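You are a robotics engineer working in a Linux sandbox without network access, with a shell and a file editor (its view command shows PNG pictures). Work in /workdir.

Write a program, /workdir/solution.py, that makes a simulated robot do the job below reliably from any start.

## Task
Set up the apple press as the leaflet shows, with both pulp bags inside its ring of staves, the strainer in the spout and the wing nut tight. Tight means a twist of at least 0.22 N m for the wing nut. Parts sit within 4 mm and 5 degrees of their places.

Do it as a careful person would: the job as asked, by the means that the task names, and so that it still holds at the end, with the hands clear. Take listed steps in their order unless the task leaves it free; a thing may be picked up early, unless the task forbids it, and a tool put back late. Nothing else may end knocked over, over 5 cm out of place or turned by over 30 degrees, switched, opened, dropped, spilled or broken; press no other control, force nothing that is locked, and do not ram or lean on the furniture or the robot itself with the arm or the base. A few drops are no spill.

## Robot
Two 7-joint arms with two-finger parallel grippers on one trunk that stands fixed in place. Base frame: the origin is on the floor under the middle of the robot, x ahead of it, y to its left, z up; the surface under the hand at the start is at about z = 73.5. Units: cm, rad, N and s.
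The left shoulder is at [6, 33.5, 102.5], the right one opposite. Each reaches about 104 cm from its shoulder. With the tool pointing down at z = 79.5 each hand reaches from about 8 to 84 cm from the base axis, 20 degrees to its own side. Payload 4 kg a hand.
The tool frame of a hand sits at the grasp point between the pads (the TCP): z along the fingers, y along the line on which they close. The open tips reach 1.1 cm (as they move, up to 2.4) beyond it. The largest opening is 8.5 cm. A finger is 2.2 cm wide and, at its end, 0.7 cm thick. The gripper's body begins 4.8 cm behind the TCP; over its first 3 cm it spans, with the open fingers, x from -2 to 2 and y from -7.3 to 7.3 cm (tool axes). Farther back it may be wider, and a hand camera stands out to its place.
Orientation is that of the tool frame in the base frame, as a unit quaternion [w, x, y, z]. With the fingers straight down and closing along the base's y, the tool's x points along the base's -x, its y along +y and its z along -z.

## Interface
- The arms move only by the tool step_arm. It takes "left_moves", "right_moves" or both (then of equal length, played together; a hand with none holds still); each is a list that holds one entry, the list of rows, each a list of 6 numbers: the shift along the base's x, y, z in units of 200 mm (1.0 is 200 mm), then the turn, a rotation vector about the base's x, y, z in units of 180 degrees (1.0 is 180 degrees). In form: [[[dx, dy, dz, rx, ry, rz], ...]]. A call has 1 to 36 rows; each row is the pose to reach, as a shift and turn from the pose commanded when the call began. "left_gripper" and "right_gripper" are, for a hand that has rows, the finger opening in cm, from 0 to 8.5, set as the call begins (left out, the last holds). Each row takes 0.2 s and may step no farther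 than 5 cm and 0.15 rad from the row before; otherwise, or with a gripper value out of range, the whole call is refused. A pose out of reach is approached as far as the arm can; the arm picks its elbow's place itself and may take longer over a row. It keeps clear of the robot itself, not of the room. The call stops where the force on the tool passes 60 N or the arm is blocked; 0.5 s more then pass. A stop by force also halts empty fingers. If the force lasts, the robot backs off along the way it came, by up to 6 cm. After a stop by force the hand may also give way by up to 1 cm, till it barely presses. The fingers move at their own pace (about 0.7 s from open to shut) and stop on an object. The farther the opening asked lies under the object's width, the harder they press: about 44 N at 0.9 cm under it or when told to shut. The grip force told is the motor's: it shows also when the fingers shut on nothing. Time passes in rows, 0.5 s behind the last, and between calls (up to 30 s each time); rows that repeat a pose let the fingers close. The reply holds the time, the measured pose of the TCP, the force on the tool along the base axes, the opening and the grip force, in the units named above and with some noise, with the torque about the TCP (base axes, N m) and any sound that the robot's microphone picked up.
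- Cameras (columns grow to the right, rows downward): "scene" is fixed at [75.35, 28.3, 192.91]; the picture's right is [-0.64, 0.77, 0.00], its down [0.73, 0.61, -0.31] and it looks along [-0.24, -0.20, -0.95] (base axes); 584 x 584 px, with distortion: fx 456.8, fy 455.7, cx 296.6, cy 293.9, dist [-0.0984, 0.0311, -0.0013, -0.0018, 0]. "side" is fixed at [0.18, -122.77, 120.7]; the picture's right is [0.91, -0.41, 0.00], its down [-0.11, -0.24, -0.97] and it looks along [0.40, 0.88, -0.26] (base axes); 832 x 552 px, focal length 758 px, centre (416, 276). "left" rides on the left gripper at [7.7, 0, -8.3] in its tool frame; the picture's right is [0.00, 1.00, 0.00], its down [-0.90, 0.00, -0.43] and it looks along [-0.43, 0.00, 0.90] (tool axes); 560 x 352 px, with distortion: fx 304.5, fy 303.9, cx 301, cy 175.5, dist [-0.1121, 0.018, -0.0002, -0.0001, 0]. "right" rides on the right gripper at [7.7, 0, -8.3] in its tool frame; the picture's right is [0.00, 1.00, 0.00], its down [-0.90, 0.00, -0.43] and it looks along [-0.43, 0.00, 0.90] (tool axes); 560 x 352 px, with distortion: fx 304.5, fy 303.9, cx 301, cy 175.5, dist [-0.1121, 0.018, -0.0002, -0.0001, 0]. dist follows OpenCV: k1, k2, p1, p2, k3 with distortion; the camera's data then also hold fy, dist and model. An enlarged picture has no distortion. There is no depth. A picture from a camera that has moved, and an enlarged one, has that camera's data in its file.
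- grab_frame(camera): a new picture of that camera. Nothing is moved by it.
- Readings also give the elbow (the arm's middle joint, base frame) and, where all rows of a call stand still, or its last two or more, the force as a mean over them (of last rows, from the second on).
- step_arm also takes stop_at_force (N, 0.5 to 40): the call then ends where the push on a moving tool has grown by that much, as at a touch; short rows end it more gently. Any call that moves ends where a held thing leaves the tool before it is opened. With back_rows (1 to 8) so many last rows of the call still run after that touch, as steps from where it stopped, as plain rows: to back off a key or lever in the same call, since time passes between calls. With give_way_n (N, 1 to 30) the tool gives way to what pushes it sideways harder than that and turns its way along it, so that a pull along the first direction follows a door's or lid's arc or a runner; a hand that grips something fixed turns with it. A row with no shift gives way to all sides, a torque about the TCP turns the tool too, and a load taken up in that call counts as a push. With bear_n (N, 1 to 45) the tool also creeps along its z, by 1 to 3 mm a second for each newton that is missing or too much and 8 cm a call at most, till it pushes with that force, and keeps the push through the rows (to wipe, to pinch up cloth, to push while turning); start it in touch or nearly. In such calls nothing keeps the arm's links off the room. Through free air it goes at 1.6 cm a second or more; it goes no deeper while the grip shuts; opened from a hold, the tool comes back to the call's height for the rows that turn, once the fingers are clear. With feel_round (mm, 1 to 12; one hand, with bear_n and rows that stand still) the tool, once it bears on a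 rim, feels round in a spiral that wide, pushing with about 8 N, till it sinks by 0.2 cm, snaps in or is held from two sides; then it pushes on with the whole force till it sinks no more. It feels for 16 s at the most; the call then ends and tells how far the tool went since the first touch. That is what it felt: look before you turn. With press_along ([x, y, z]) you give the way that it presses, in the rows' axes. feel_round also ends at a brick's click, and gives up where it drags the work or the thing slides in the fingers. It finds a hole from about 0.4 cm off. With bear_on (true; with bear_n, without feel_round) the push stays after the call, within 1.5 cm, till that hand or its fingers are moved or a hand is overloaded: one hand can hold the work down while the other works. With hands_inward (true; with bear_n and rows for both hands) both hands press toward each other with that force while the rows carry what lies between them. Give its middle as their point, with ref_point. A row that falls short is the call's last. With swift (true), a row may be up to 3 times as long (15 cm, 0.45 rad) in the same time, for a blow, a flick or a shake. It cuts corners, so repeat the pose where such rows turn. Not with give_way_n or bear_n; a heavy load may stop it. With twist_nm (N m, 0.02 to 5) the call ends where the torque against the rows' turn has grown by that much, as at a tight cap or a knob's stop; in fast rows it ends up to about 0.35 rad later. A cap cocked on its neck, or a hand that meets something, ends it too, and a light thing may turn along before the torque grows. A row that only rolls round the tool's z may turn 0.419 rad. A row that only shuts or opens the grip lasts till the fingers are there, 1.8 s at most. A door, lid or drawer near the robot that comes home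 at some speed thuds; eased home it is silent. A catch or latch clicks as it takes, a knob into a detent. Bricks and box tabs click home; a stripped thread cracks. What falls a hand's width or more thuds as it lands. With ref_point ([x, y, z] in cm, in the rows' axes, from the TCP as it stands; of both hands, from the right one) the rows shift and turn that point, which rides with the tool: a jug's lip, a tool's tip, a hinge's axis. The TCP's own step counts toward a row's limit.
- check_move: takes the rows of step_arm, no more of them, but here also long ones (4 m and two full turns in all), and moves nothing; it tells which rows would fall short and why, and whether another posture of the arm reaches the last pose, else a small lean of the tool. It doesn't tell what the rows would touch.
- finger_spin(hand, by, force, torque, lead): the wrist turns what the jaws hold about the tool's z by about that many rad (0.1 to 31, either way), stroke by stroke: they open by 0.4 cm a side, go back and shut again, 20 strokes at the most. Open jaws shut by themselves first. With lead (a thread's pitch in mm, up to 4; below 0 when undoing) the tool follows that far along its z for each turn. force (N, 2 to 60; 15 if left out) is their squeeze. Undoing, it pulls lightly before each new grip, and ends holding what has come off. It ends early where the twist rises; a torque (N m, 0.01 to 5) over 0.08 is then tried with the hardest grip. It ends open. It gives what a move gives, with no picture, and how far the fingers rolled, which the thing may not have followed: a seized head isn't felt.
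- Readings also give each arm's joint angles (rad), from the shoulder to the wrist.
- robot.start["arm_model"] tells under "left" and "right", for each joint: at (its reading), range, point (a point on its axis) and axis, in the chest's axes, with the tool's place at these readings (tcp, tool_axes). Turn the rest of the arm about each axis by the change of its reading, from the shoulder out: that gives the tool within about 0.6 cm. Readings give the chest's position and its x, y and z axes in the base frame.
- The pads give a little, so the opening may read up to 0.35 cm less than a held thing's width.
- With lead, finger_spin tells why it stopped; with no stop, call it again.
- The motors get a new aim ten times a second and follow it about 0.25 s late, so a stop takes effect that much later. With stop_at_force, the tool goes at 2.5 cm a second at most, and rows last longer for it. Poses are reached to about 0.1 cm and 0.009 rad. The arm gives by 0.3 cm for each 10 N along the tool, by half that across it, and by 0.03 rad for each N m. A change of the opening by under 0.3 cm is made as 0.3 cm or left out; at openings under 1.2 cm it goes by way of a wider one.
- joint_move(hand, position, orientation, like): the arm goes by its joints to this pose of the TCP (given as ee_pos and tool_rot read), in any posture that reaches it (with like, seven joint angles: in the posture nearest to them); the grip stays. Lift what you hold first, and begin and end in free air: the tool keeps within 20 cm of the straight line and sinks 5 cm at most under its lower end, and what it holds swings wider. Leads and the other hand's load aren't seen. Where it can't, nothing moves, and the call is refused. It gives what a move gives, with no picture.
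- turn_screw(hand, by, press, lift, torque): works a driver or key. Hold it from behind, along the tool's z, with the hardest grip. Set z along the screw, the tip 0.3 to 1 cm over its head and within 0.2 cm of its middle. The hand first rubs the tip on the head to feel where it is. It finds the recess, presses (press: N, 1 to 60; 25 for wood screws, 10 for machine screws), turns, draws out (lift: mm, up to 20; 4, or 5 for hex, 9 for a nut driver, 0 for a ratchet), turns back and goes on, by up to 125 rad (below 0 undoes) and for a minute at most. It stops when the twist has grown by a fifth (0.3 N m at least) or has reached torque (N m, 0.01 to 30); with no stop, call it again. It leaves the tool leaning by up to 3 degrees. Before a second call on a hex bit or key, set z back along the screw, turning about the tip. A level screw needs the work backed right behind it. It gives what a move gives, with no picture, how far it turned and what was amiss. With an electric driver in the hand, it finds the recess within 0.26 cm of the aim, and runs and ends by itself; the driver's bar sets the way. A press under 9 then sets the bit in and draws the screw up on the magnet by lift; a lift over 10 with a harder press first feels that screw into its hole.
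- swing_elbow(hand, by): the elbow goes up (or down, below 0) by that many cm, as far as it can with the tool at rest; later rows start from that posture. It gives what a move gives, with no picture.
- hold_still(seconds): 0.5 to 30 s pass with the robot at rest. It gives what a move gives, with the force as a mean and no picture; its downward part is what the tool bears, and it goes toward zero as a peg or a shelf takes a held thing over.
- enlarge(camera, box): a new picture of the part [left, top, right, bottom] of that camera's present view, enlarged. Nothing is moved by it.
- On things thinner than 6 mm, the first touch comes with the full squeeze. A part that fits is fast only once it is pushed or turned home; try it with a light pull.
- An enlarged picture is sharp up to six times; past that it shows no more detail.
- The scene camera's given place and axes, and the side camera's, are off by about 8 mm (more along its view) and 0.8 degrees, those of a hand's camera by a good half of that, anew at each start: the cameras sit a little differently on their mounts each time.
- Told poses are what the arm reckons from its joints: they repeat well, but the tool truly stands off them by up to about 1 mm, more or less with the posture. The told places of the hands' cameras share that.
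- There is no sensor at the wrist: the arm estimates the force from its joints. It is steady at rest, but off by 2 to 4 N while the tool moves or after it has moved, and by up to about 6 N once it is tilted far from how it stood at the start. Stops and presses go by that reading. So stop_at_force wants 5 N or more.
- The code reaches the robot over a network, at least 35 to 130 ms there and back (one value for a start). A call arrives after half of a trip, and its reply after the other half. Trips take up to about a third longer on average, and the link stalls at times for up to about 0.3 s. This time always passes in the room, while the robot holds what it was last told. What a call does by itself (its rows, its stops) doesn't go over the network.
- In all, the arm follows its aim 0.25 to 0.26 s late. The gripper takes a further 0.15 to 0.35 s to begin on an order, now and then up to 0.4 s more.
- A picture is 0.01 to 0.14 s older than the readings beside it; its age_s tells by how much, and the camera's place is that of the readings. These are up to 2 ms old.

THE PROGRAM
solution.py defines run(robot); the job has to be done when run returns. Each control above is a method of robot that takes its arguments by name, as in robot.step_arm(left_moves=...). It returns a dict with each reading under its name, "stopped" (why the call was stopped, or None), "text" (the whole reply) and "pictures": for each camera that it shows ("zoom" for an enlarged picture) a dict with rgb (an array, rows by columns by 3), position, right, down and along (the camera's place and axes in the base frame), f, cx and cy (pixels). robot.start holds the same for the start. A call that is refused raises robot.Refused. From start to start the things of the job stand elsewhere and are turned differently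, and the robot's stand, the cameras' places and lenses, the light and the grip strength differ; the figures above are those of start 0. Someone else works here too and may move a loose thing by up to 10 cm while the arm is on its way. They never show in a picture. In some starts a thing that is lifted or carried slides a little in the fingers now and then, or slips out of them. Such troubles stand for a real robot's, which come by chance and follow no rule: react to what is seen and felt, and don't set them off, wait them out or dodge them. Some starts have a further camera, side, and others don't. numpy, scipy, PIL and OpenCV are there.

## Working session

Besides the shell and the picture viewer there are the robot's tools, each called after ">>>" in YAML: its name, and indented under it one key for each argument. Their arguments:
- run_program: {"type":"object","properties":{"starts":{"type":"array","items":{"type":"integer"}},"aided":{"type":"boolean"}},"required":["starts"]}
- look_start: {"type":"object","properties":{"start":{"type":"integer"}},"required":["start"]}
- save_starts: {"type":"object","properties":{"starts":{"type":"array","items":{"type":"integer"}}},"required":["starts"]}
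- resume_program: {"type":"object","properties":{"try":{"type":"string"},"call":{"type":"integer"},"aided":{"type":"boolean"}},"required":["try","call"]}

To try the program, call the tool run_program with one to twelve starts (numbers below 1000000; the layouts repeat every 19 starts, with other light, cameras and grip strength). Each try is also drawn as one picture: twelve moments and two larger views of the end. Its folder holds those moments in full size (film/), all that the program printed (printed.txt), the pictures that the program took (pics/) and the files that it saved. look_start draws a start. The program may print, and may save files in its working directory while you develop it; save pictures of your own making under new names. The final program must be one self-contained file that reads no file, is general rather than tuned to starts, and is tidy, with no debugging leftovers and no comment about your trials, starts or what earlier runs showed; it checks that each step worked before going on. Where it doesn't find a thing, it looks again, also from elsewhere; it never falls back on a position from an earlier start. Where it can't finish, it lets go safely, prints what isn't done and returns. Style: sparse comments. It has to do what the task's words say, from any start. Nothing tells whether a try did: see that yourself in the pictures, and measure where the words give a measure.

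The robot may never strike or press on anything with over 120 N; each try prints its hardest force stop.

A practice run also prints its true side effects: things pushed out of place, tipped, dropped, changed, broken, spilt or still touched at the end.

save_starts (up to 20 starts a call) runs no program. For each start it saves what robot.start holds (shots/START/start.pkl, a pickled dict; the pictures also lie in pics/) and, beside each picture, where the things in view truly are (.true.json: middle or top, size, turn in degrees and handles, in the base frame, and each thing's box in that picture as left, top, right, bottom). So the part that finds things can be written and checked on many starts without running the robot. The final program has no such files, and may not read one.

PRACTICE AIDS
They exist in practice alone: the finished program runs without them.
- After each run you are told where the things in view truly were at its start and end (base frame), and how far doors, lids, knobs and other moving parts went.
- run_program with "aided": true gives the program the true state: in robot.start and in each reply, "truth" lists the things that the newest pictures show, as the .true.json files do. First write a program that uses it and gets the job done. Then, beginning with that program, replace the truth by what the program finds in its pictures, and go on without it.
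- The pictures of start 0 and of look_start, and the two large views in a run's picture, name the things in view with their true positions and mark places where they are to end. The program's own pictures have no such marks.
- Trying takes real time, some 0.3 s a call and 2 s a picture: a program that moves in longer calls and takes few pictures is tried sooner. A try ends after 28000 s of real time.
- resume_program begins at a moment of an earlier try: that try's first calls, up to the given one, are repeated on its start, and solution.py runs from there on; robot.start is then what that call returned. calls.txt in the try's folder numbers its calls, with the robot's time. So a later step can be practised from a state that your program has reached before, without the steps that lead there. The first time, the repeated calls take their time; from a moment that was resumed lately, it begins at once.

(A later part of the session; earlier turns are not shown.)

```bash
cd /workdir; cat src/30_vision.py src/35_hunt.py
```

```text
# ---------------------------------------------------------------- vision

FREE = np.eye(6)
ON_TABLE = FREE[[0, 1, 5]]
SPANS = (0.4, 0.3, 0.2, 0.15, 0.1, 0.07)


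def ramp(x, low, high):
    return np.clip((x - low) / (high - low), 0, 1)


class View:
    """A hand camera's picture without distortion, and where it was taken from."""

    def __init__(self, picture, tcp, gap, error, margin):
        rgb = np.ascontiguousarray(picture["rgb"])
        self.f, self.centre = picture["f"], np.array([picture["cx"], picture["cy"]])
        if picture.get("dist") is not None:
            K = np.array([[self.f, 0, picture["cx"]], [0, picture.get("fy", self.f), picture["cy"]], [0, 0, 1]])
            straight = K.copy()
            straight[1, 1] = self.f
            rgb = cv2.undistort(rgb, K, np.array(picture["dist"], float), None, straight)
        self.rgb = rgb
        self.img = cv2.GaussianBlur(rgb.astype(np.float32), (0, 0), 0.7)
        u, _, vt = np.linalg.svd(np.array([picture["right"], picture["down"], picture["along"]], float).T)
        self.tool = pose(tcp, u @ vt @ MOUNT[:3, :3].T)
        self.correct(error)
        self.blocked = np.ones(rgb.shape[:2], np.uint8)
        self.blocked[3:-3, 3:-3] = 0
        self.cover([apply(self.tool, prism(oblong(a + margin, b + margin, x, y), z0, z1 + margin))
                    for _, x, y, a, b, z0, z1 in hand_shape(round(gap, 1)).bulk[:10]])
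        self.maps, self.grains = {}, {}

    def correct(self, error):
        T = self.tool @ MOUNT @ error
        self.C, self.R = pos(T), T[:3, :3]

    def project(self, P):
        q = (P - self.C) @ self.R
        return q[..., :2] / np.maximum(q[..., 2:], 0.5) * self.f + self.centre

    def look_up(self, image, P):
        uv = np.rint(self.project(P)).astype(int)
        h, w = image.shape[:2]
        return image[np.clip(uv[..., 1], 0, h - 1), np.clip(uv[..., 0], 0, w - 1)]

    def sees(self, P):
        return self.look_up(self.blocked, P) == 0

    def cover(self, solids, mask=None):
        for solid in solids:
            hull = cv2.convexHull(np.clip(self.project(solid), -9000, 9000).astype(np.int32))
            cv2.fillConvexPoly(self.blocked if mask is None else mask, hull, 1)

    def colour(self, name):
        """Colour classes from 0 to 1, judged against the table's grey."""
        if not self.maps:
            r, g, b = np.log(self.img + 6).transpose(2, 0, 1)
            grey = (r - b < 0.12) & (g > np.log(50)) & (g < np.log(215)) & (g - r < 0.25) & (self.blocked == 0)
            warm0, red0, light0 = [np.median(c[grey]) if grey.sum() > 200 else np.median(c) for c in (r - b, r - g, g)]
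            bleached = ramp(g - light0, 0.2, 0.5) * (0.15 * (g - b - (warm0 - red0) > 0.06) + 0.3 * (self.img[..., 1] > 245))
            self.maps = dict(warm=ramp(r - b - warm0 + bleached, 0.1, 0.22), red=ramp(r - g - red0, 0.4, 0.6), dark=-g,
                             paper=ramp(np.maximum(r, g) - light0, 0.2, 0.4))
        return self.maps[name]

    def grain(self, blur):
        """Sharp edges as vectors of twice their angle, blurred by so many pixels."""
        if not self.grains:
            sharp = np.log(self.img + 20) - cv2.GaussianBlur(np.log(self.img + 20), (0, 0), 2.0)
            gx, gy = [cv2.Sobel(sharp, cv2.CV_32F, *order, scale=0.125) for order in ((1, 0), (0, 1))]
            xx, yy, xy = (gx * gx).sum(2), (gy * gy).sum(2), (gx * gy).sum(2)
            self.grains[0] = np.dstack([yy - xx, -2 * xy]) / (xx + yy + 6 * np.median(xx + yy) + 1e-5)[..., None]
        blur = round(blur, 1)
        if blur not in self.grains:
            self.grains[blur] = cv2.GaussianBlur(self.grains[0], (0, 0), blur)
        return self.grains[blur]

    def hidden(self, P, things):
        """Which points lie in or behind these things."""
        rays = (self.C - P) / np.linalg.norm(self.C - P, axis=1)[:, None]
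        out = np.zeros(len(P), bool)
        for thing in things:
            to_middle = thing.middle - P
            t = (to_middle * rays).sum(1)
            near = ~out & (np.linalg.norm(to_middle - t[:, None] * rays, axis=1) < thing.shape.radius)
            if near.any():
                M, t = inv(thing.T), np.maximum(t[near] - thing.shape.radius, 0.1)
                start, way = apply(M, P[near]), rays[near] @ M[:3, :3].T
                least = np.inf
                for _ in range(14):
                    d = thing.shape.distance(start + t[:, None] * way)
                    least, t = np.minimum(least, d), t + np.maximum(d, 0.15)
                out[near] = least < 0.02
        return out

    def edges(self, shape, T, things=()):
        """The shape's edges that this picture should show: points, directions and shades."""
        solids = [apply(T, s) for s in shape.solids]
        E = shape.creases if (self.C - apply(T, shape.high)) @ T[:3, 2] > 0 else shape.creases[:0]
        out = [np.c_[apply(T, E[:, :3]), E[:, 3:6] @ T[:3, :3].T, E[:, 6]]]
        for solid in solids:
            uv = self.project(solid).astype(np.float32)
            hull = cv2.convexHull(uv, returnPoints=False)[:, 0]
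            P, D = along(solid[hull], 6.0, measure=uv[hull])
            others = np.zeros_like(self.blocked)
            depth = norm(solid.mean(0) - self.C)
            self.cover([s for s in solids if s is not solid and norm(s.mean(0) - self.C) < depth + 0.5], others)
            out.append(np.c_[P, D, np.zeros(len(P))][self.look_up(others, P) == 0])
        E = np.vstack(out)
        E = E[self.sees(E[:, :3])]
        return E[~self.hidden(E[:, :3], things)]

    def headings(self, P, Q):
        """The picture's directions from points P to Q."""
        d = self.project(Q) - self.project(P)
        return d / (np.linalg.norm(d, axis=-1, keepdims=True) + 1e-9)

    def backing(self, grain, P, d):
        """How strongly the picture shows an edge along d at P."""
        g = self.look_up(grain, P)
        return self.sees(P) * (g[..., 0] * (d[..., 0] ** 2 - d[..., 1] ** 2) + g[..., 1] * 2 * d[..., 0] * d[..., 1])

    def support(self, shape, T, things=()):
        """The share of the shape's edges that the picture shows, in the direction where it is least."""
        E = self.edges(shape, T, things)
        P, d = E[:, :3], self.headings(E[:, :3], E[:, :3] + 0.01 * E[:, 3:6])
        shown = d[self.backing(self.grain(max(1.2, 0.035 * self.f / norm(pos(T) - self.C))), P, d) > 0.12]
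        return np.linalg.eigvals(np.linalg.solve(d.T @ d + 0.5 * np.eye(2), shown.T @ shown)).real.min()

    def match(self, E, span):
        """For each edge point: the way across it, and how far that way the picture's edge lies."""
        P, D = E[:, :3], E[:, 3:6]
        across = np.cross(D, self.C - P)
        across /= np.linalg.norm(across, axis=1)[:, None] + 1e-9
        pixel = (P - self.C) @ self.R[:, 2] / self.f
        width = max(1.5, span / np.median(pixel))
        k = np.arange(-np.ceil(width) - 1, np.ceil(width) + 1.1, 0.5)
        profile = 0
        for j in (-1, 0, 1):
            Q = P[:, None] + pixel[:, None, None] * (across[:, None] * k[:, None] + j * D[:, None])
            uv = self.project(Q).astype(np.float32)
            profile = profile + cv2.remap(self.img, uv, None, cv2.INTER_LINEAR, borderMode=cv2.BORDER_REPLICATE) / 3
        slope = profile[:, 2:] - profile[:, :-2]
        k = k[1:-1]
        strength = np.linalg.norm(slope, axis=2) * (E[:, 6:] * slope.sum(2) <= 0)
        mid = strength[:, 1:-1]
        merit = np.sqrt(mid) * (mid >= strength[:, 2:]) * (mid > strength[:, :-2]) * np.exp(-0.5 * (k[1:-1] / width) ** 2)
        i, j = np.arange(len(P)), merit.argmax(1) + 1
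        a, b, c = strength[i, j - 1], strength[i, j], strength[i, j + 1]
        offset = (k[j] + 0.25 * (a - c) / np.minimum(a - 2 * b + c, -1e-6)) * pixel
        return across, offset, (merit.max(1) > 0) & (b > 5)


def fit(views, shape, T, things=(), spans=SPANS, freedom=None, about=None, start=0.0, arm=None):
    """Moves T along the twists in freedom till the shape's edges lie on the pictures' edges.

    The size of a twist tells how likely that move is. With arm, that hand's camera error is fitted too."""
    if freedom is None:
        freedom = ON_TABLE if shape.period or abs(T[2, 2]) < 0.999 else ON_TABLE[:2]
    pivot = apply(T, shape.middle) if about is None else about
    n = len(freedom)
    total = np.zeros(n) + start
    for span in spans:
        twist, rows, offsets = total @ freedom, [], []
        for view in views:
            E = view.edges(shape, twisted(T, twist, pivot), things)
            if not len(E):
                continue
            m, offset, found = view.match(E, span)
            J = np.c_[m, np.cross(E[:, :3] - pivot - twist[:3], m)] @ freedom.T
            if arm:
                J = np.c_[J, -m @ view.R, -np.cross(E[:, :3] - view.C, m) @ view.R]
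            rows.append(J[found])
            offsets.append(offset[found])
        if sum(map(len, rows)) < 12:
            break
        J, e = np.vstack(rows), np.concatenate(offsets)
        x = np.zeros(J.shape[1])
        for _ in range(8):
            w = 1 / (1 + ((e - J @ x) / (0.35 * span)) ** 2) ** 2
            x = np.linalg.solve(J.T @ (J * w[:, None]) + 0.02 * np.eye(len(x)), J.T @ (w * e) - 0.02 * np.r_[total, 0 * x[n:]])
        total += x[:n]
        if arm:
            arm.cam_error = arm.cam_error @ pose(x[n:-3], rot_v(x[-3:]))
            for view in views:
                view.correct(arm.cam_error)
    return twisted(T, total @ freedom, pivot)


def best_of(views, shape, T, poses, things, step):
    """Of poses near T, about step apart, the index of the one whose edges the pictures support most."""
    moves, scores = np.array(poses) @ inv(T), np.zeros(len(poses))
    for view in views:
        E = view.edges(shape, T, things)
        grain = view.grain(max(0.8, 0.5 * step * view.f / norm(pos(T) - view.C)))
        for i in range(0, len(moves) if len(E) else 0, 500):
            M = moves[i:i + 500]
            P, Q = [X @ M[:, :3, :3].transpose(0, 2, 1) + M[:, None, :3, 3] for X in (E[:, :3], E[:, :3] + 0.01 * E[:, 3:6])]
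            scores[i:i + 500] += view.backing(grain, P, view.headings(P, Q)).sum(1)
    return int(scores.argmax())


def evidence(views, shape, T, things):
    """The support for a pose, leaving out the worst of several pictures."""
    return np.mean(sorted(view.support(shape, T, things) for view in views)[len(views) > 2:])


def template_scores(views, colour, borders, places, yaw, margin):
    """How well the borders part a colour from the surroundings, for each place."""
    R = rot_z(yaw)[:2, :2]
    xy, normal = places[:, None] + borders[:, :2] @ R.T, borders[:, 2:4] @ R.T
    hits, seen = np.zeros(xy.shape[:2]), np.zeros(xy.shape[:2])
    for view in views:
        height = TABLE + np.where(((view.C[:2] - xy) * normal).sum(2) > 0, borders[:, 4], borders[:, 5])
        inner, outer = np.dstack([xy - margin * normal, height]), np.dstack([xy + 1.3 * margin * normal, height])
        valid = view.sees(inner) & view.sees(outer)
        a, b = view.look_up(view.colour(colour), inner), view.look_up(view.colour(colour), outer)
        hits += valid * (ramp(a - b, 0.03, 0.2) if colour == "dark" else a * (1 - b))
        seen += valid
    return (hits / np.maximum(seen, 1)).sum(1) / np.maximum((seen > 0).sum(1), 0.7 * len(borders))


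def search(views, shape, centre, half, things=(), count=3):
    """The best poses on the table for a shape within a window, as (score, pose)."""
    posture = shape.posture
    score_at = functools.partial(template_scores, views, shape.colour, posture.borders)
    places, inside = grid(centre, half, 0.8), np.linalg.norm(posture.borders[:, :2], axis=1).min()
    for thing in things:
        level = TABLE + (FLOOR if thing.shape is PAN else 1)
        places = places[thing.shape.distance(apply(inv(thing.T), np.c_[places, np.full(len(places), level)])) > 0.7 * inside]
    found = []
    for yaw in np.arange(0, 0.1 if shape is PAN else posture.period or 0.1, rad(10)):
        near = places
        if len(posture.core):
            core = apply(flat(z=TABLE + posture.borders[:, 5].mean(), yaw=yaw), np.c_[posture.core, np.zeros(len(posture.core))])
            core = np.c_[places, np.zeros(len(places))][:, None] + core
            seen = np.array([v.sees(core) for v in views])
            hits = np.array([v.look_up(v.colour(shape.colour), core) for v in views]) * seen
            near = places[hits.sum((0, 2)) > 0.55 * seen.sum((0, 2)) + 0.3]
        if len(near):
            scores = score_at(near, yaw, 0.55)
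            found += [(scores[i], near[i], yaw) for i in np.argsort(-scores)[:60]]
    peaks = []
    for _, xy, yaw in sorted(found, key=lambda f: -f[0]):
        if len(peaks) < count and all(norm(xy - other) > 1.2 * shape.radius for other, _ in peaks):
            peaks.append((xy, yaw))
    out = []
    for xy, yaw in peaks:
        for window, step, turn, margin in ((0.8, 0.27, rad(4), 0.35), (0.24, 0.12, rad(1.5), 0.22)):
            near = grid(xy, window, step)
            tries = yaw + turn * np.arange(-2, 3) if posture.period else np.zeros(1)
            if shape is PAN and margin > 0.3:
                tries = np.arange(0, 2 * PI, turn)
            scores = np.array([score_at(near, a, margin) for a in tries])
            i, j = np.nonzero(scores >= scores.max() - 0.005)
            xy, yaw = near[j].mean(0), tries[i[0]] + wrap(tries[i] - tries[i[0]]).mean()
        out.append((float(score_at(xy[None], yaw, 0.5)[0]), flat(*xy, TABLE, yaw) @ posture.local))
    return sorted(out, key=lambda o: -o[0])


def hoop_pose(views, T, things):
    """The hoop near T: first its ring, then its lugs, by their edges alone."""
    poses = [shifted(T, (x, y, 0)) for x, y in grid((0, 0), 2.1, 0.14)]
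    T = poses[best_of(views, HOOP, T, poses, things, 0.14)]
    poses = [T @ flat(yaw=a) for a in rad(np.arange(0, 180, 0.7))]
    return poses[best_of(views, LUGS, T, poses, (), 0.14)]


def holes_down(views, T, things):
    """The strainer's pose with its foot at the end where the pictures show its holes."""
    ends = []
    for z in (0.95, 2.85):
        x, z = grid((0, z), (0.9, 0.6), 0.1).T
        P = apply(T, np.c_[x, 0 * x, z])
        busy = [np.linalg.norm(v.look_up(v.grain(0.5), P), axis=1)[v.sees(P) & ~v.hidden(P, things)]
                for v in views if abs(unit(v.C - pos(T)) @ T[:3, 1]) > 0.4]
        ends.append(np.concatenate(busy + [np.full(30, 0.2)]).mean())
    return T @ STRAINER.flip if ends[1] > ends[0] else T


# ---------------------------------------------------------------- finding a part that has fallen

@functools.lru_cache(None)
def wires_of(shape):
    """Points on a shape's sharp edges, from its middle: place, direction and the two faces' normals."""
    out = [np.c_[shape.creases[:, :6], np.tile(UP, (len(shape.creases), 2))]]
    for solid in shape.solids:
        hull = ConvexHull(solid)
        N = hull.equations[:, :3]
        for i, j in itertools.product(range(len(N)), range(3)):
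            k = hull.neighbors[i, j]
            if k > i and N[i] @ N[k] < 0.85:
                a, b = solid[np.delete(hull.simplices[i], j)]
                n = int(norm(b - a) / 0.1) + 1
                P = a + np.outer((np.arange(n) + 0.5) / n, b - a)
                out.append(np.c_[P, np.tile(np.r_[unit(b - a), N[i], N[k]], (n, 1))])
    return np.vstack(out) - np.r_[shape.middle, np.zeros(9)]


class Field:
    """The distance from the known things, on a grid over a part of the table."""
    STEP = 0.25

    def __init__(self, centre, half, things):
        self.origin = np.r_[centre[:2] - half, TABLE + 0.1]
        self.d = np.ones((int(2 * half / self.STEP),) * 2 + (84,), np.float32)
        for thing in things:
            corners, vague = apply(thing.T, thing.shape.cloud), 1.0 * (thing.shape in (LEAFLET, JUG))
            low, high = self.index(corners.min(0) - 2), self.index(corners.max(0) + 2) + 1
            part = self.d[tuple(map(slice, low, high))]
            layer = np.indices((1,) + part.shape[1:])[:, 0].transpose(1, 2, 0) + low
            for i in range(len(part)):
                d = thing.shape.distance(apply(inv(thing.T), self.origin + self.STEP * (layer + [i, 0, 0])))
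                part[i] = np.minimum(part[i], np.maximum(d - vague, -0.1) if vague else d)

    def index(self, P):
        return np.clip(np.rint((P - self.origin) / self.STEP).astype(int), 0, np.array(self.d.shape) - 1)

    def at(self, P):
        return self.d[tuple(np.moveaxis(self.index(P), -1, 0))]


def edge_points(views, field, count=1500):
    """Points in free space at which the pictures agree on an edge, and the edges' directions."""
    P = field.origin + field.STEP * np.argwhere(field.d > 0.2)
    strong = [(np.linalg.norm(v.grain(1), axis=2) > 0.2) & (v.blocked == 0) for v in views]
    P = P[sum(v.look_up(s, P).astype(int) for v, s in zip(views, strong)) >= min(3, len(views))]
    scatter = 0
    for v in views:
        g = v.look_up(v.grain(1), P)
        a = 0.5 * np.arctan2(g[:, 1], g[:, 0])
        n = np.cross(np.c_[np.cos(a), np.sin(a)] @ v.R[:, :2].T, P - v.C)
        n *= np.sqrt(np.linalg.norm(g, axis=1) / (n * n).sum(1))[:, None]
        scatter = scatter + n[:, :, None] * n[:, None]
    D = np.linalg.eigh(scatter)[1][:, :, 0]
    merit = sum(np.minimum(0.5, v.backing(v.grain(1), P + t * D, v.headings(P, P + 0.01 * D)))
                for v in views for t in (-0.6, -0.3, 0, 0.3, 0.6))
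    best = spread(P, merit, 1.5, 6)[:count]
    return P[best], D[best]


def spread(P, merit, size, each):
    """The indices of the best points, with only so many in each cube of a size."""
    taken, chosen = collections.Counter(), []
    for i in np.argsort(-merit)[:20000]:
        cube = tuple(P[i] // size)
        taken[cube] += 1
        if taken[cube] <= each:
            chosen.append(i)
    return np.array(chosen, int)


def random_frames(D, rng):
    """Rotations whose x lies along D."""
    Y = np.cross(D, rng.normal(size=D.shape))
    Y /= np.linalg.norm(Y, axis=1)[:, None]
    return np.stack([D, Y, np.cross(D, Y)], axis=2)


def wire_scores(views, field, wires, blur, p, R):
    """How well the pictures back the wires at each pose; a part neither floats nor lies in other things."""
    scores = []
    for i in range(0, len(p), 2000):
        P, D, A, B = [wires[:, k:k + 3] @ R[i:i + 2000].transpose(0, 2, 1) for k in (0, 3, 6, 9)]
        P = P + p[i:i + 2000, None]
        room, height = field.at(P), P[..., 2] - TABLE
        total = -8 * (np.maximum(0, -0.15 - room) + np.maximum(0, -0.1 - height))
        for v in views:
            facing = np.maximum(((v.C - P) * A).sum(2), ((v.C - P) * B).sum(2)) > 0
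            total = total + facing * ((room > 0.1) * v.backing(v.grain(blur), P, v.headings(P, P + 0.01 * D)) - 0.03)
        scores.append(total.mean(1) - 0.2 * np.clip(np.minimum(room, height).min(1) - 0.3, 0, 1))
    return np.concatenate(scores)


def hunt(views, shape, centre, half, things, count=6, tries=120000):
    """Likely poses of a part that may lie any way round: its edges are laid on those seen, then refined."""
    rng, field, W = np.random.default_rng(0), Field(centre, half, things), wires_of(shape)
    seeds, ways = edge_points(views, field)
    if not len(seeds):
        return []
    i, j = rng.integers(len(seeds), size=tries), rng.integers(len(W), size=tries)
    R = random_frames(ways[i] * rng.choice([-1, 1], (tries, 1)), rng) @ random_frames(W[j, 3:6], rng).transpose(0, 2, 1)
    p = seeds[i] - (R @ W[j, :3, None])[..., 0]
    for blur, keep, each, points in ((2.5, 500, 12, 40), (2.5, 160, 6, 90), (1.8, 70, 4, 150), (1.2, 30, 3, 200)):
        score = functools.partial(wire_scores, views, field, W[rng.permutation(len(W))[:points]], blur)
        s = score(p, R)
        best = spread(p, s, 2.0, each)[:keep]
        p, R, s = p[best], R[best], s[best]
        for _ in range(40):
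            step = 0.12 * blur * rng.random((len(p), 1))
            turn = step * rng.normal(size=p.shape) * rng.choice([0.3, 1, 3], step.shape) / shape.radius
            q, S = p + step * rng.normal(size=p.shape), Rotation.from_rotvec(turn).as_matrix() @ R
            t = score(q, S)
            p[t > s], R[t > s], s = q[t > s], S[t > s], np.maximum(s, t)
    return [shape.head_up(pose(p[k] - R[k] @ shape.middle, R[k])) for k in spread(p, s, 0.7, 1)[:count]]


def fit_freely(views, shape, T, things):
    """Fits all six ways; a part that then lies about flat on the table is taken to do so."""
    T = fit(views, shape, T, things, SPANS[1:], FREE)
    axis = max(np.vstack([T[:3, :3].T, -T[:3, :3].T]), key=lambda a: a[2])
    if axis[2] > np.cos(0.04 + 0.15 / shape.radius) and shape.foot(T) < 0.3:
        T = turned(T, np.cross(axis, UP), apply(T, shape.middle))
        T = fit(views, shape, raised(T, -shape.foot(T)), things, SPANS[3:])
    return shape.head_up(T)
```

```bash
cd /workdir; cat src/40_motion.py src/45_grasps.py src/50_scene.py src/60_job.py
```

```text
# ---------------------------------------------------------------- free paths and viewpoints

CLUTTER = Shape("whatever may have been moved", [box(90, 120, 0, 3.0, 60)])
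CLUTTER.cloud = CLUTTER.cloud[:0]


class Bench:
    """The two arms among the things on the table."""

    def __init__(self, robot):
        self.robot = robot
        self.left, self.right = self.arms = Arm(robot, "left"), Arm(robot, "right")
        self.things, self.parked = [], set()

    def others(self, *apart):
        return [t for t in self.things if t not in apart]

    def room(self, arm, T, enough):
        """The clearance of a hand, with what it holds, at a pose."""
        things = self.others(arm.held) + [Thing(CLUTTER, flat(z=TABLE))]
        least = clearance(hand_shape(round(arm.gap, 1)), T, things, enough)
        return clearance(arm.held.shape, T @ arm.held.local, things, least) if arm.held else least

    def ascent(self, arm, T, level):
        """Poses straight up from T that lean toward the shoulder where the arm needs it."""
        poses, axis, lean = [T], unit(np.cross(UP, arm.shoulder - pos(T))), 0
        limit = max(1.2, min(arm.solve(T)[1], 3) + 0.3)
        rise = max(0, level - T[2, 3])
        for height in np.linspace(0, rise, int(np.ceil(rise / 2.5)) + 1)[1:]:
            leans = [(a, turned(raised(T, height), rad(a) * axis, pos(T) + height * UP)) for a in range(lean, 50, 3)]
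            lean, P = next(((a, P) for a, P in leans if arm.solve(P)[1] < limit), (None, None))
            if P is None:
                return None
            poses.append(P)
        return poses

    def route(self, arm, goal):
        """The lowest way up, across by the joints and down that keeps clear of everything."""
        best = -np.inf, None
        for level in np.arange(min(arm.T[2, 3], goal[2, 3], 120), 126, 3.0):
            up, down = self.ascent(arm, arm.aim, level), self.ascent(arm, goal, level)
            if not up or not down:
                continue
            q0, q1 = arm.solve(up[-1])[0] if len(up) > 1 else arm.q, arm.solve(down[-1])[0]
            if q1 is None:
                continue
            least = 3.5
            for T in arm.arc(up[-1], q0, down[-1], q1):
                least = self.room(arm, T, least)
                if least <= max(best[0], 0):
                    break
            if least > best[0]:
                best = least, (up, down[::-1], q1)
            if least >= 3.5:
                break
        if best[0] < 1.0:
            raise Trouble("no free way for the %s arm" % arm.side)
        return best[1]

    def travel(self, arm, goal, alone=True):
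        if alone:
            self.park(self.left if arm is self.right else self.right)
        self.parked.discard(arm)
        up, down, q = self.route(arm, goal)
        if len(up) > 1:
            arm.move(*up[1:])
        arm.swing(down[0], q)
        if len(down) > 1:
            arm.move(*down[1:])

    def park(self, arm):
        if arm not in self.parked:
            self.travel(arm, pose((30, 54 * arm.sign, 110), hand_rot(PI)), alone=False)
            self.parked.add(arm)

    def viewpoints(self, arm, point, distance, tilts=(0, 12, 24, 36), sides=(0,)):
        """Poses from which the hand's camera faces a point, as (cost, pose), cheapest first.

        The camera is tilted toward the shoulder, or so many degrees to a side of it."""
        axis, found = unit(np.cross(UP, arm.shoulder - point)), []
        for tilt, side, yaw in itertools.product(rad(tilts), rad(sides), rad(np.arange(0, 360, 20))):
            R = rot_v(tilt * rot_z(side) @ axis) @ hand_rot(yaw, CAMERA_PITCH) @ MOUNT[:3, :3]
            T = pose(point - distance * R[:, 2], R) @ inv(MOUNT)
            q, cost = arm.solve(T)
            if cost < 1.5:
                found.append((cost + 2 * tilt - abs(side) + 0.1 * abs(q[4:] - arm.q[4:]).sum(), T))
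        return (f for f in sorted(found, key=lambda f: f[0]) if self.room(arm, f[1], 3.5) >= 3.5)

    def overlook(self, point, distance=34):
        """Brings a camera above a point and returns its arm."""
        options = [(cost + 0.3 * (arm in self.parked), T, arm) for arm in self.arms
                   for cost, T in itertools.islice(self.viewpoints(arm, point, distance), 1)]
        if not options:
            raise Trouble("no camera gets a view of the place")
        _, T, arm = min(options, key=lambda o: o[0])
        self.travel(arm, T)
        arm.jaws(WIDE)
        return arm


    def look_round(self, point, distance=38):
        """Pictures of a place from above and from three sides."""
        arm = self.overlook(point, distance)
        views = [arm.view()]
        for sides in ((110, 85, 60), (0,), (-110, -85, -60)):
            for _, T in itertools.islice(self.viewpoints(arm, point, distance, (27, 37), sides), 1):
                self.travel(arm, T)
                views.append(arm.view())
        return views

# ---------------------------------------------------------------- grasps

Grasp = collections.namedtuple("Grasp", "tool width before after cost")
Plan = collections.namedtuple("Plan", "cost arm thing grasp start goal")
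HOVER = 5.0


def grasps(point, yaw, pad, width, before, after, pitches, cost=0.0):
    """Tool poses in a part's frame with the point pad behind the tips; before and after are openings."""
    rotations = [hand_rot(yaw, pitch) for pitch in rad(pitches)]
    return [Grasp(pose(point - R[:, 2] * (reach(width) - pad), R), width, before, after, cost) for R in rotations]


LEANS = (0, -10, 10, -20, 20, -30, 30, -40, 40, 50)
GRASPS = {
    STRAINER: grasps((0, 0, 3.2), 0, 0.6, 0.3, 1.8, 1.5, LEANS) + grasps((0, 0, 3.2), PI / 2, 0.6, 2.6, 3.8, 3.3, LEANS, 3),
    STAVE: grasps((0, 0, 10.2), 0, 0.85, 1.2, 2.6, 1.9, LEANS) + grasps((0, 0, 10.2), PI / 2, 0.85, 2.2, 3.4, 2.9, LEANS, 1.5),
    BAG: [g for side in (1, -1) for way in (1, -1) for off in (1.9, 2.3) for g in
          grasps((0, side * off, 5.0), way * PI / 2, 0.85, 3.9, 5.6, 4.25, side * way * np.array([12, 20, 28, 36]), off - 1.9)],
    HOOP: [g for yaw, cost in ((PI, 0), (0, 2)) for x in (8.35, 8.6) for g in
           grasps((x, 0, 1.0), yaw, 0.6, 1.4, 3.0, 2.4, LEANS, cost + 2 * (x - 8.35))],
    PLATE: grasps((0, 0, 2.7), 0, 0.7, 3.2, 4.6, 3.9, LEANS),
    BLOCK: grasps((0, 0, 2.5), 0, 1.0, 4.8, 6.4, 5.6, LEANS),
    WASHER: grasps((0, 0, 0.16), 0, 0.3, 3.2, 4.4, 4.0, LEANS[:7]),
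    NUT: grasps((0, 0, 2.1), PI / 2, 0.7, 8.0, WIDE, WIDE, (60, 70, 50, 80, 90, 30, 10, 0))
    + grasps((0, 0, 2.1), PI / 2, 0.7, 8.0, WIDE, WIDE, (-60, -70, -50, -80, -90, -30, -10), 1.0),
}


def hand_room(grasp, gap, T, things, enough):
    """The clearance of the hand that takes or leaves a part at T with this opening."""
    hand, tool = hand_shape(gap), T @ grasp.tool @ flat(z=reach(grasp.width) - reach(gap))
    return clearance(hand, tool, things, min(enough, apply(tool, hand.cloud)[:, 2].min() - TABLE))


def shaft(shape, T, things):
    """How far a part has to rise from this pose to be clear of the other things."""
    return next((h + 1 for h in range(26, 2, -1) if clearance(shape, raised(T, h), things, 1.2) < 1.2), 3)


def plan_move(arms, thing, goals, things):
    """The cheapest way to take a part and set it at one of the goal poses, or None; arms maps arms to costs."""
    shape = thing.shape
    starts = [thing.T @ turn for turn in shape.turns()]
    shafts = functools.lru_cache(None)(lambda i: shaft(shape, goals[i], things))

    def effort(arm, tool):
        return arm.solve(tool)[1] + tilt_of(tool) * (tilt_of(tool) + 0.3)

    def best_end(arm, grasp, poses, gap, rise, bound):
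        best = bound, None
        costs = [effort(arm, T @ grasp.tool) for T in poses]
        for i in np.argsort(costs):
            if costs[i] >= best[0]:
                break
            cost = max(costs[i], effort(arm, raised(poses[i] @ grasp.tool, rise(i))))
            room = hand_room(grasp, gap, poses[i], things, 0.8) if cost < best[0] else 0
            if room > 0.08 and cost + 4 * (0.8 - room) ** 2 < best[0]:
                best = cost + 4 * (0.8 - room) ** 2, poses[i]
        return best

    best = Plan(14.0, *[None] * 5)
    for grasp, arm in itertools.product(GRASPS[shape], arms):
        cost = grasp.cost + arms[arm]
        if cost < best.cost and clearance(hand_shape(grasp.before), grasp.tool, [Thing(shape, np.eye(4))], 1) > 0.04:
            taking, start = best_end(arm, grasp, starts, grasp.before, lambda i: HOVER, best.cost - cost)
            if start is not None:
                setting, goal = best_end(arm, grasp, goals, grasp.after, shafts, best.cost - cost - taking)
                if goal is not None:
                    best = Plan(cost + taking + setting, arm, thing, grasp, start, goal)
    return best if best.arm else None


# ---------------------------------------------------------------- finding the parts

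TABLE_WINDOW = (52, 12), (32, 66)
BACK_WINDOW = (85, 15), (25, 60)
SURE = 0.45


class Scene(Bench):
    def add(self, shape, local, holder=None):
        thing = Thing(shape, local, holder)
        self.things.append(thing)
        for content, place in CONTENTS.get(shape, ()):
            self.add(content, place, thing)
        return thing

    def every(self, shape):
        return [t for t in self.things if t.shape is shape]

    def inside(self, holder):
        return [t for t in self.things if t.holder is holder]

    def survey(self, shift=0):
        """Pictures of the whole table from above, with the arms that took them."""
        rows, views = [(41, 15), (52, 4), (66, 0)], []
        for arm, y, stops in ((self.right, -26, rows), (self.left, 16, rows), (self.left, 52, rows[::-1])):
            arm.jaws(WIDE)
            for x, back in stops:
                R = hand_rot(PI + rad(2 * shift), CAMERA_PITCH - rad(back))
                self.travel(arm, pose(np.array([x - abs(shift) / 2, y + shift, 120]) - R @ pos(MOUNT), R))
                views.append((arm, arm.view()))
        return views

    def calibrate(self, arm):
        """Finds how the camera sits on the hand from several views of the pan."""
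        options, chosen, views = list(self.viewpoints(arm, pos(self.pan.T) + SOCKET_TOP * UP, 38, (15, 25, 35))), [], []
        for _ in range(5):
            chosen.append(max(options, key=lambda o: min([norm(difference(o[1], T)[1]) for T in chosen] + [2]) - 0.2 * o[0])[1])
        for T in sorted(chosen, key=lambda T: arm.solve(T)[0][6]):
            self.travel(arm, T)
            views.append(arm.view(apply(self.pan.T, PAN.creases[:, :3])))
        self.pan.put(fit(views, PAN, self.pan.T, spans=(0.9, 0.7, 0.5, 0.4, 0.3, 0.2, 0.15, 0.1, 0.08, 0.08), arm=arm), None)
        arm.calibrated = min(view.support(PAN, self.pan.T) for view in views) > SURE

    def take_stock(self):
        survey = self.survey()
        views = [view for _, view in survey]
        self.pan = self.add(PAN, search(views, PAN, PAN.postures[0], *TABLE_WINDOW)[0][1])
        for arm in self.arms:
            self.calibrate(arm)
        for arm, view in survey:
            view.correct(arm.cam_error)
        for shape in (LEAFLET, RACK, RACK, PLATE, TRAY, NUT, BAG, BAG, JUG, HOOP, BLOCK):
            found = search(views, shape, shape.postures[0], *(BACK_WINDOW if shape in (LEAFLET, JUG) else TABLE_WINDOW), self.things)
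            if found and found[0][0] > 0.3:
                self.add(shape, found[0][1])
        for thing in sorted(self.inside(None), key=lambda t: -t.middle[1]):
            if thing.shape not in (PAN, LEAFLET, JUG) and not self.inspect(thing):
                self.locate(thing)

    def confirm(self, thing, view, spans=SPANS):
        """Fits a thing to a picture; keeps the result if the picture bears it out."""
        others = self.others(thing)
        T = fit([view], thing.shape, thing.T, others, spans)
        sure = view.support(thing.shape, T, others) > SURE
        if sure:
            thing.put(T, thing.holder)
        return sure

    def inspect(self, thing):
        """A close look from above; of a rack or tray also which way round it stands."""
        arm = self.overlook(thing.middle)
        contents = self.inside(thing)
        points = np.vstack([apply(t.T, t.shape.cloud) for t in [thing] + contents])
        view = arm.view(np.vstack([points + [x, y, 0] for x, y in disc(1.5, 4)]))
        if thing.shape is HOOP:
            thing.put(hoop_pose([view], thing.T, self.others(thing)), thing.holder)
        if not self.confirm(thing, view, (0.7, 0.5) + SPANS):
            return False
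        if thing.shape in CONTENTS:
            def backing(T):
                return sum(view.support(t.shape, fit([view], t.shape, T @ t.local)) for t in contents)
            thing.put(max((thing.T @ turn for turn in thing.shape.turns()), key=backing), None)
        return True

    def locate(self, thing):
        """Looks for a thing round its last place, then all over the table."""
        shape, last = thing.shape, thing.middle
        others = self.others(thing, *self.inside(thing))
        for shift in (None, 7, -7):
            if shift is None:
                views, window = [self.overlook(last, 40).view()], (last, 14)
            else:
                views, window = [view for _, view in self.survey(shift)], TABLE_WINDOW
            found = [f for posture in shape.postures for f in search(views, shape, posture, *window, others)]
            for score, T in sorted(found, key=lambda f: -f[0])[:3]:
                if score > 0.3:
                    thing.put(T, None)
                    if self.inspect(thing):
                        return
        raise Trouble("the %s is not to be found" % shape.name)


# ---------------------------------------------------------------- the job

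Step = collections.namedtuple("Step", "shape seats depth push")
STEPS = [Step(STRAINER, [flat(SLOT_X, 0, FLOOR, PI / 2)], 1.9, 13),
         Step(BAG, [flat(0, s * BAG_X, FLOOR, s * PI / 2) for s in (1, -1)], 2.2, 13),
         Step(STAVE, [flat(yaw=a) @ flat(RING_R, 0, FLOOR, PI / 2) for a in SOCKET_ANGLES], 2.2, 13),
         Step(HOOP, [flat(z=14.4, yaw=PI / 2)], 1.6, 13),
         Step(PLATE, [flat(z=11.0)], 8.7, 13),
         Step(BLOCK, [flat(z=14.4)], 5.3, 13),
         Step(WASHER, [flat(z=18.25)], 1.45, 10),
         Step(NUT, [flat(z=19.38)], 0.5, 7)]
NUT_SEAT, KEY_GAP, TWIST = 18.33, 4.6, 0.45
NUDGES = [(0, 0), (0, 0), (0.25, 0), (-0.25, 0), (0, 0.2), (0, -0.2)]


class Job(Scene):
    def take(self, plan):
        arm, thing, grasp = plan.arm, plan.thing, plan.grasp
        thing.put(plan.start, thing.holder)
        arm.jaws(grasp.before)
        self.travel(arm, raised(thing.T @ grasp.tool, HOVER))
        if not self.confirm(thing, arm.view(apply(thing.T, thing.shape.cloud))):
            raise Astray(thing, "has been moved")
        tool = thing.T @ grasp.tool
        arm.move(raised(tool, HOVER - 1), tool, stop_at_force=9)
        if not arm.stopped:
            arm.settle(tool, 0.08)
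            arm.jaws(max(0, grasp.width - 1.5))
        if abs(arm.gap - grasp.width) > min(0.35, 0.6 * grasp.width):
            arm.jaws(grasp.before)
            arm.move(raised(arm.aim, HOVER))
            raise Astray(thing, "was missed")
        centred = pos(inv(arm.T) @ tool) * [1, 0, 1]
        thing.holder, thing.local = arm, shifted(inv(grasp.tool), centred)
        arm.held, arm.held_gap = thing, arm.gap
        arm.move(raised(arm.aim, HOVER), step=1.2)

    def check_hold(self, arm, view, least):
        """Takes note where the held part has slid by more than least between the pads."""
        thing, R, others = arm.held, arm.T[:3, :3], self.others(arm.held)
        pads = apply(arm.T, [0, 0, reach(arm.gap) - 0.8])
        poses = [shifted(turned(thing.T, a * R[:, 1], pads), R @ [x, 0, z]) for a in rad(np.arange(-20, 21, 1.0))
                 for x in np.arange(-0.6, 0.61, 0.15) for z in np.arange(-0.6, 1.6, 0.15)]
        T = best_pose([view], thing.shape, thing.T, poses, others, 0.15)
        freedom = np.array([np.r_[R[:, 0], 0, 0, 0], np.r_[R[:, 2], 0, 0, 0], np.r_[0, 0, 0, R[:, 1]]])
        slid, stayed = [fit([view], thing.shape, start, others, SPANS[2:], freedom, pads) for start in (T, thing.T)]
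        self.judge_hold(arm, view, slid, stayed, least)

    def judge_hold(self, arm, view, slid, stayed, least):
        thing, others = arm.held, self.others(arm.held)
        before = view.support(thing.shape, thing.T, others)
        T = max((stayed, slid), key=lambda T: view.support(thing.shape, T, others) + 0.1 * (T is stayed))
        if view.support(thing.shape, T, others) > max(SURE, before + least):
            thing.put(T, arm)

    def set_down(self, plan, depth, push, holder):
        """Lowers the held part into its place by feel, and lets go."""
        arm, thing, grasp, goal = plan.arm, plan.thing, plan.grasp, plan.goal
        above = shaft(thing.shape, goal, self.others(thing))
        self.travel(arm, raised(goal, above) @ inv(thing.local))
        for attempt, nudge in enumerate(NUDGES):
            site = apply(goal, thing.shape.cloud * [1.5, 1.5, 0]) + depth * UP
            view = arm.view(np.vstack([apply(thing.T, thing.shape.cloud), site]))
            self.check_hold(arm, view, 0.0 if attempt else 0.2)
            aside = pos(fit([view], PAN, self.pan.T, self.others(self.pan), SPANS[3:], ON_TABLE[:2])) - pos(self.pan.T)
            aside = aside * (norm(aside) < 0.25 and thing.shape in (STRAINER, BAG, STAVE))
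            tool = shifted(goal @ inv(thing.local), aside + rot_z(yaw_of(arm.T)) @ [*nudge, 0])
            arm.move(raised(tool, above), raised(tool, depth + 0.6), stop_at_force=9)
            if not arm.stopped:
                arm.settle(raised(tool, depth + 0.6))
                arm.move(raised(tool, -0.7), stop_at_force=push)
            short = thing.T[2, 3] - goal[2, 3]
            self.note(arm, thing, short, aside)
            if short < min(0.6, 0.45 * depth) or (attempt > 0 and short < depth - 0.9):
                break
            arm.move(raised(arm.aim, above - short), step=1.2)
        else:
            raise Trouble("the %s does not go into its place" % thing.shape.name)
        arm.let_go(holder).put(goal, holder)
        arm.jaws(grasp.after)
        arm.move(raised(arm.aim, HOVER), step=1.2)
        if not (self.confirm(thing, arm.view(apply(thing.T, thing.shape.cloud))) or self.inspect(thing)):
            raise Astray(thing, "did not stay in its place")

    def strain(self, point):
        return min(norm((point - arm.shoulder)[:2]) for arm in self.arms)

    def plan(self, shape, seat):
        """The best way to bring a loose part of this shape to a seat; each rack gives its farthest stave first."""
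        turns = PLATE.turns() if shape is NUT else shape.turns()
        goals = [self.pan.T @ seat @ turn for turn in turns]
        arms = {arm: 0.3 * (arm in self.parked) for arm in self.arms}
        plans = {}
        for thing in sorted(self.every(shape), key=lambda t: -self.strain(t.middle)):
            source = thing.holder or thing
            if source is not self.pan and not plans.get(source):
                plans[source] = plan_move(arms, thing, goals, self.others(thing))
        if not any(plans.values()):
            raise Trouble("no way to bring the %s to its place" % shape.name)
        return min(filter(None, plans.values()), key=lambda p: p.cost)

    def fill(self, step, seat):
        for _ in range(6):
            try:
                plan = self.plan(step.shape, seat)
                self.take(plan)
                self.set_down(plan, step.depth, step.push, self.pan)
                return
            except Astray as trouble:
                self.recover(trouble)
        raise Trouble("the %s kept getting away" % step.shape.name)

    def recover(self, trouble):
        thing = trouble.thing
        self.locate(thing.holder if thing.holder not in (None, self.pan) else thing)

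    def key(self, arm, lean, yaw, height):
        """The hand over the spindle with its open finger tips at a height."""
        tips = pos(self.pan.T) + height * UP
        T = pose(tips + reach(KEY_GAP) * UP, hand_rot(yaw))
        return turned(T, lean * unit(np.cross(UP, arm.shoulder - tips)), tips + 0.7 * UP)

    def best_key(self):
        """The arm, lean and middle heading at which the wrist turns most freely over the spindle."""
        options = []
        for arm, lean, yaw in itertools.product(self.arms, rad([0, 4, 8, 12]), rad(np.arange(0, 360, 10))):
            q, cost = arm.solve(self.key(arm, lean, yaw, SPINDLE_TOP + 4.5))
            if q is not None:
                options.append((cost + 6 * lean + abs(q[6]) + 0.3 * (arm in self.parked), arm, lean, yaw))
        return min(options, key=lambda o: o[0])[1:]

    def tighten(self):
        """Runs the wing nut down with a finger behind each wing, half a turn a stroke."""
        nut = self.every(NUT)[0]
        arm, lean, heading = self.best_key()
        end, height = heading - rad(95), SPINDLE_TOP - 0.32
        key = functools.partial(self.key, arm, lean)

        def roll(start, stop, level, step):
            return [key(yaw, level) for yaw in np.linspace(start, stop, int(abs(stop - start) / step) + 2)[1:]]

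        def twist_at(yaw):
            arm.play([key(yaw, height + 1.4)] * 4)
            return -arm.torque @ arm.T[:3, 2]

        arm.jaws(KEY_GAP)
        self.travel(arm, key(heading, height + 4.4))
        for _ in range(24):
            height = self.watch_nut(nut, arm)
            start = end + rad(50) + (yaw_of(nut.T) - rad(32) - end - rad(50)) % PI
            arm.move(key(heading, height + 4.4))
            arm.play(roll(heading, start, height + 4.4, 0.35))
            arm.move(key(start, height + 1.4), stop_at_force=8)
            heading = start
            if not arm.stopped:
                arm.play(roll(start, end, height + 1.4, 0.25) + [key(end, height + 1.4)], twist_nm=0.3)
                heading = end + wrap(-difference(key(end, 0), arm.T)[1] @ arm.T[:3, 2] - 2) + 2
                nut.put(flat(*pos(nut.T), min(heading + rad(55), start + rad(32))), self.pan)
            tight = False
            if arm.stopped and heading != start:
                arm.move(key(heading + rad(14), height + 1.4))
                free = np.mean([twist_at(heading + rad(a)) for a in (11, 9)])
                for heading in heading + rad(np.arange(6, -30, -1.5)):
                    tight = twist_at(heading) - free > TWIST
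                    if tight:
                        break
                nut.put(flat(*pos(nut.T), heading + rad(57)), self.pan)
            heading += rad(12)
            for _ in range(2):
                arm.move(key(heading, height + 1.4), key(heading, height + 4.4))
                if not arm.stopped:
                    break
            if tight:
                if self.watch_nut(nut, arm) > NUT_SEAT + 0.5:
                    raise Trouble("the wing nut binds before it is down")
                return
        raise Trouble("the wing nut does not get tight")

    def watch_nut(self, nut, arm):
        """The nut's height on the spindle from a picture; its turn is noted too."""
        view, others = arm.view(apply(nut.T, NUT.cloud * [1, 4, 1])), self.others(nut)
        T = flat(*pos(self.pan.T)[:2], nut.T[2, 3], yaw_of(nut.T))
        T = best_pose([view], NUT, T, [T @ flat(z=z, yaw=a) for a in rad(np.arange(-30, 31, 1.5)) for z in (-0.3, -0.1, 0.1)], others, 0.2)
        T = fit([view], NUT, T, others, freedom=np.eye(6)[[2, 5]])
        if view.support(NUT, fit([view], NUT, T, others), others) < SURE:
            raise Astray(nut, "has left the spindle")
        nut.put(T, self.pan)
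        return float(np.clip(T[2, 3] - TABLE, NUT_SEAT, SPINDLE_TOP))

    def assemble(self):
        for step in STEPS:
            for seat in sorted(step.seats, key=lambda seat: -self.strain(pos(self.pan.T @ seat))):
                self.fill(step, seat)
        self.tighten()
```

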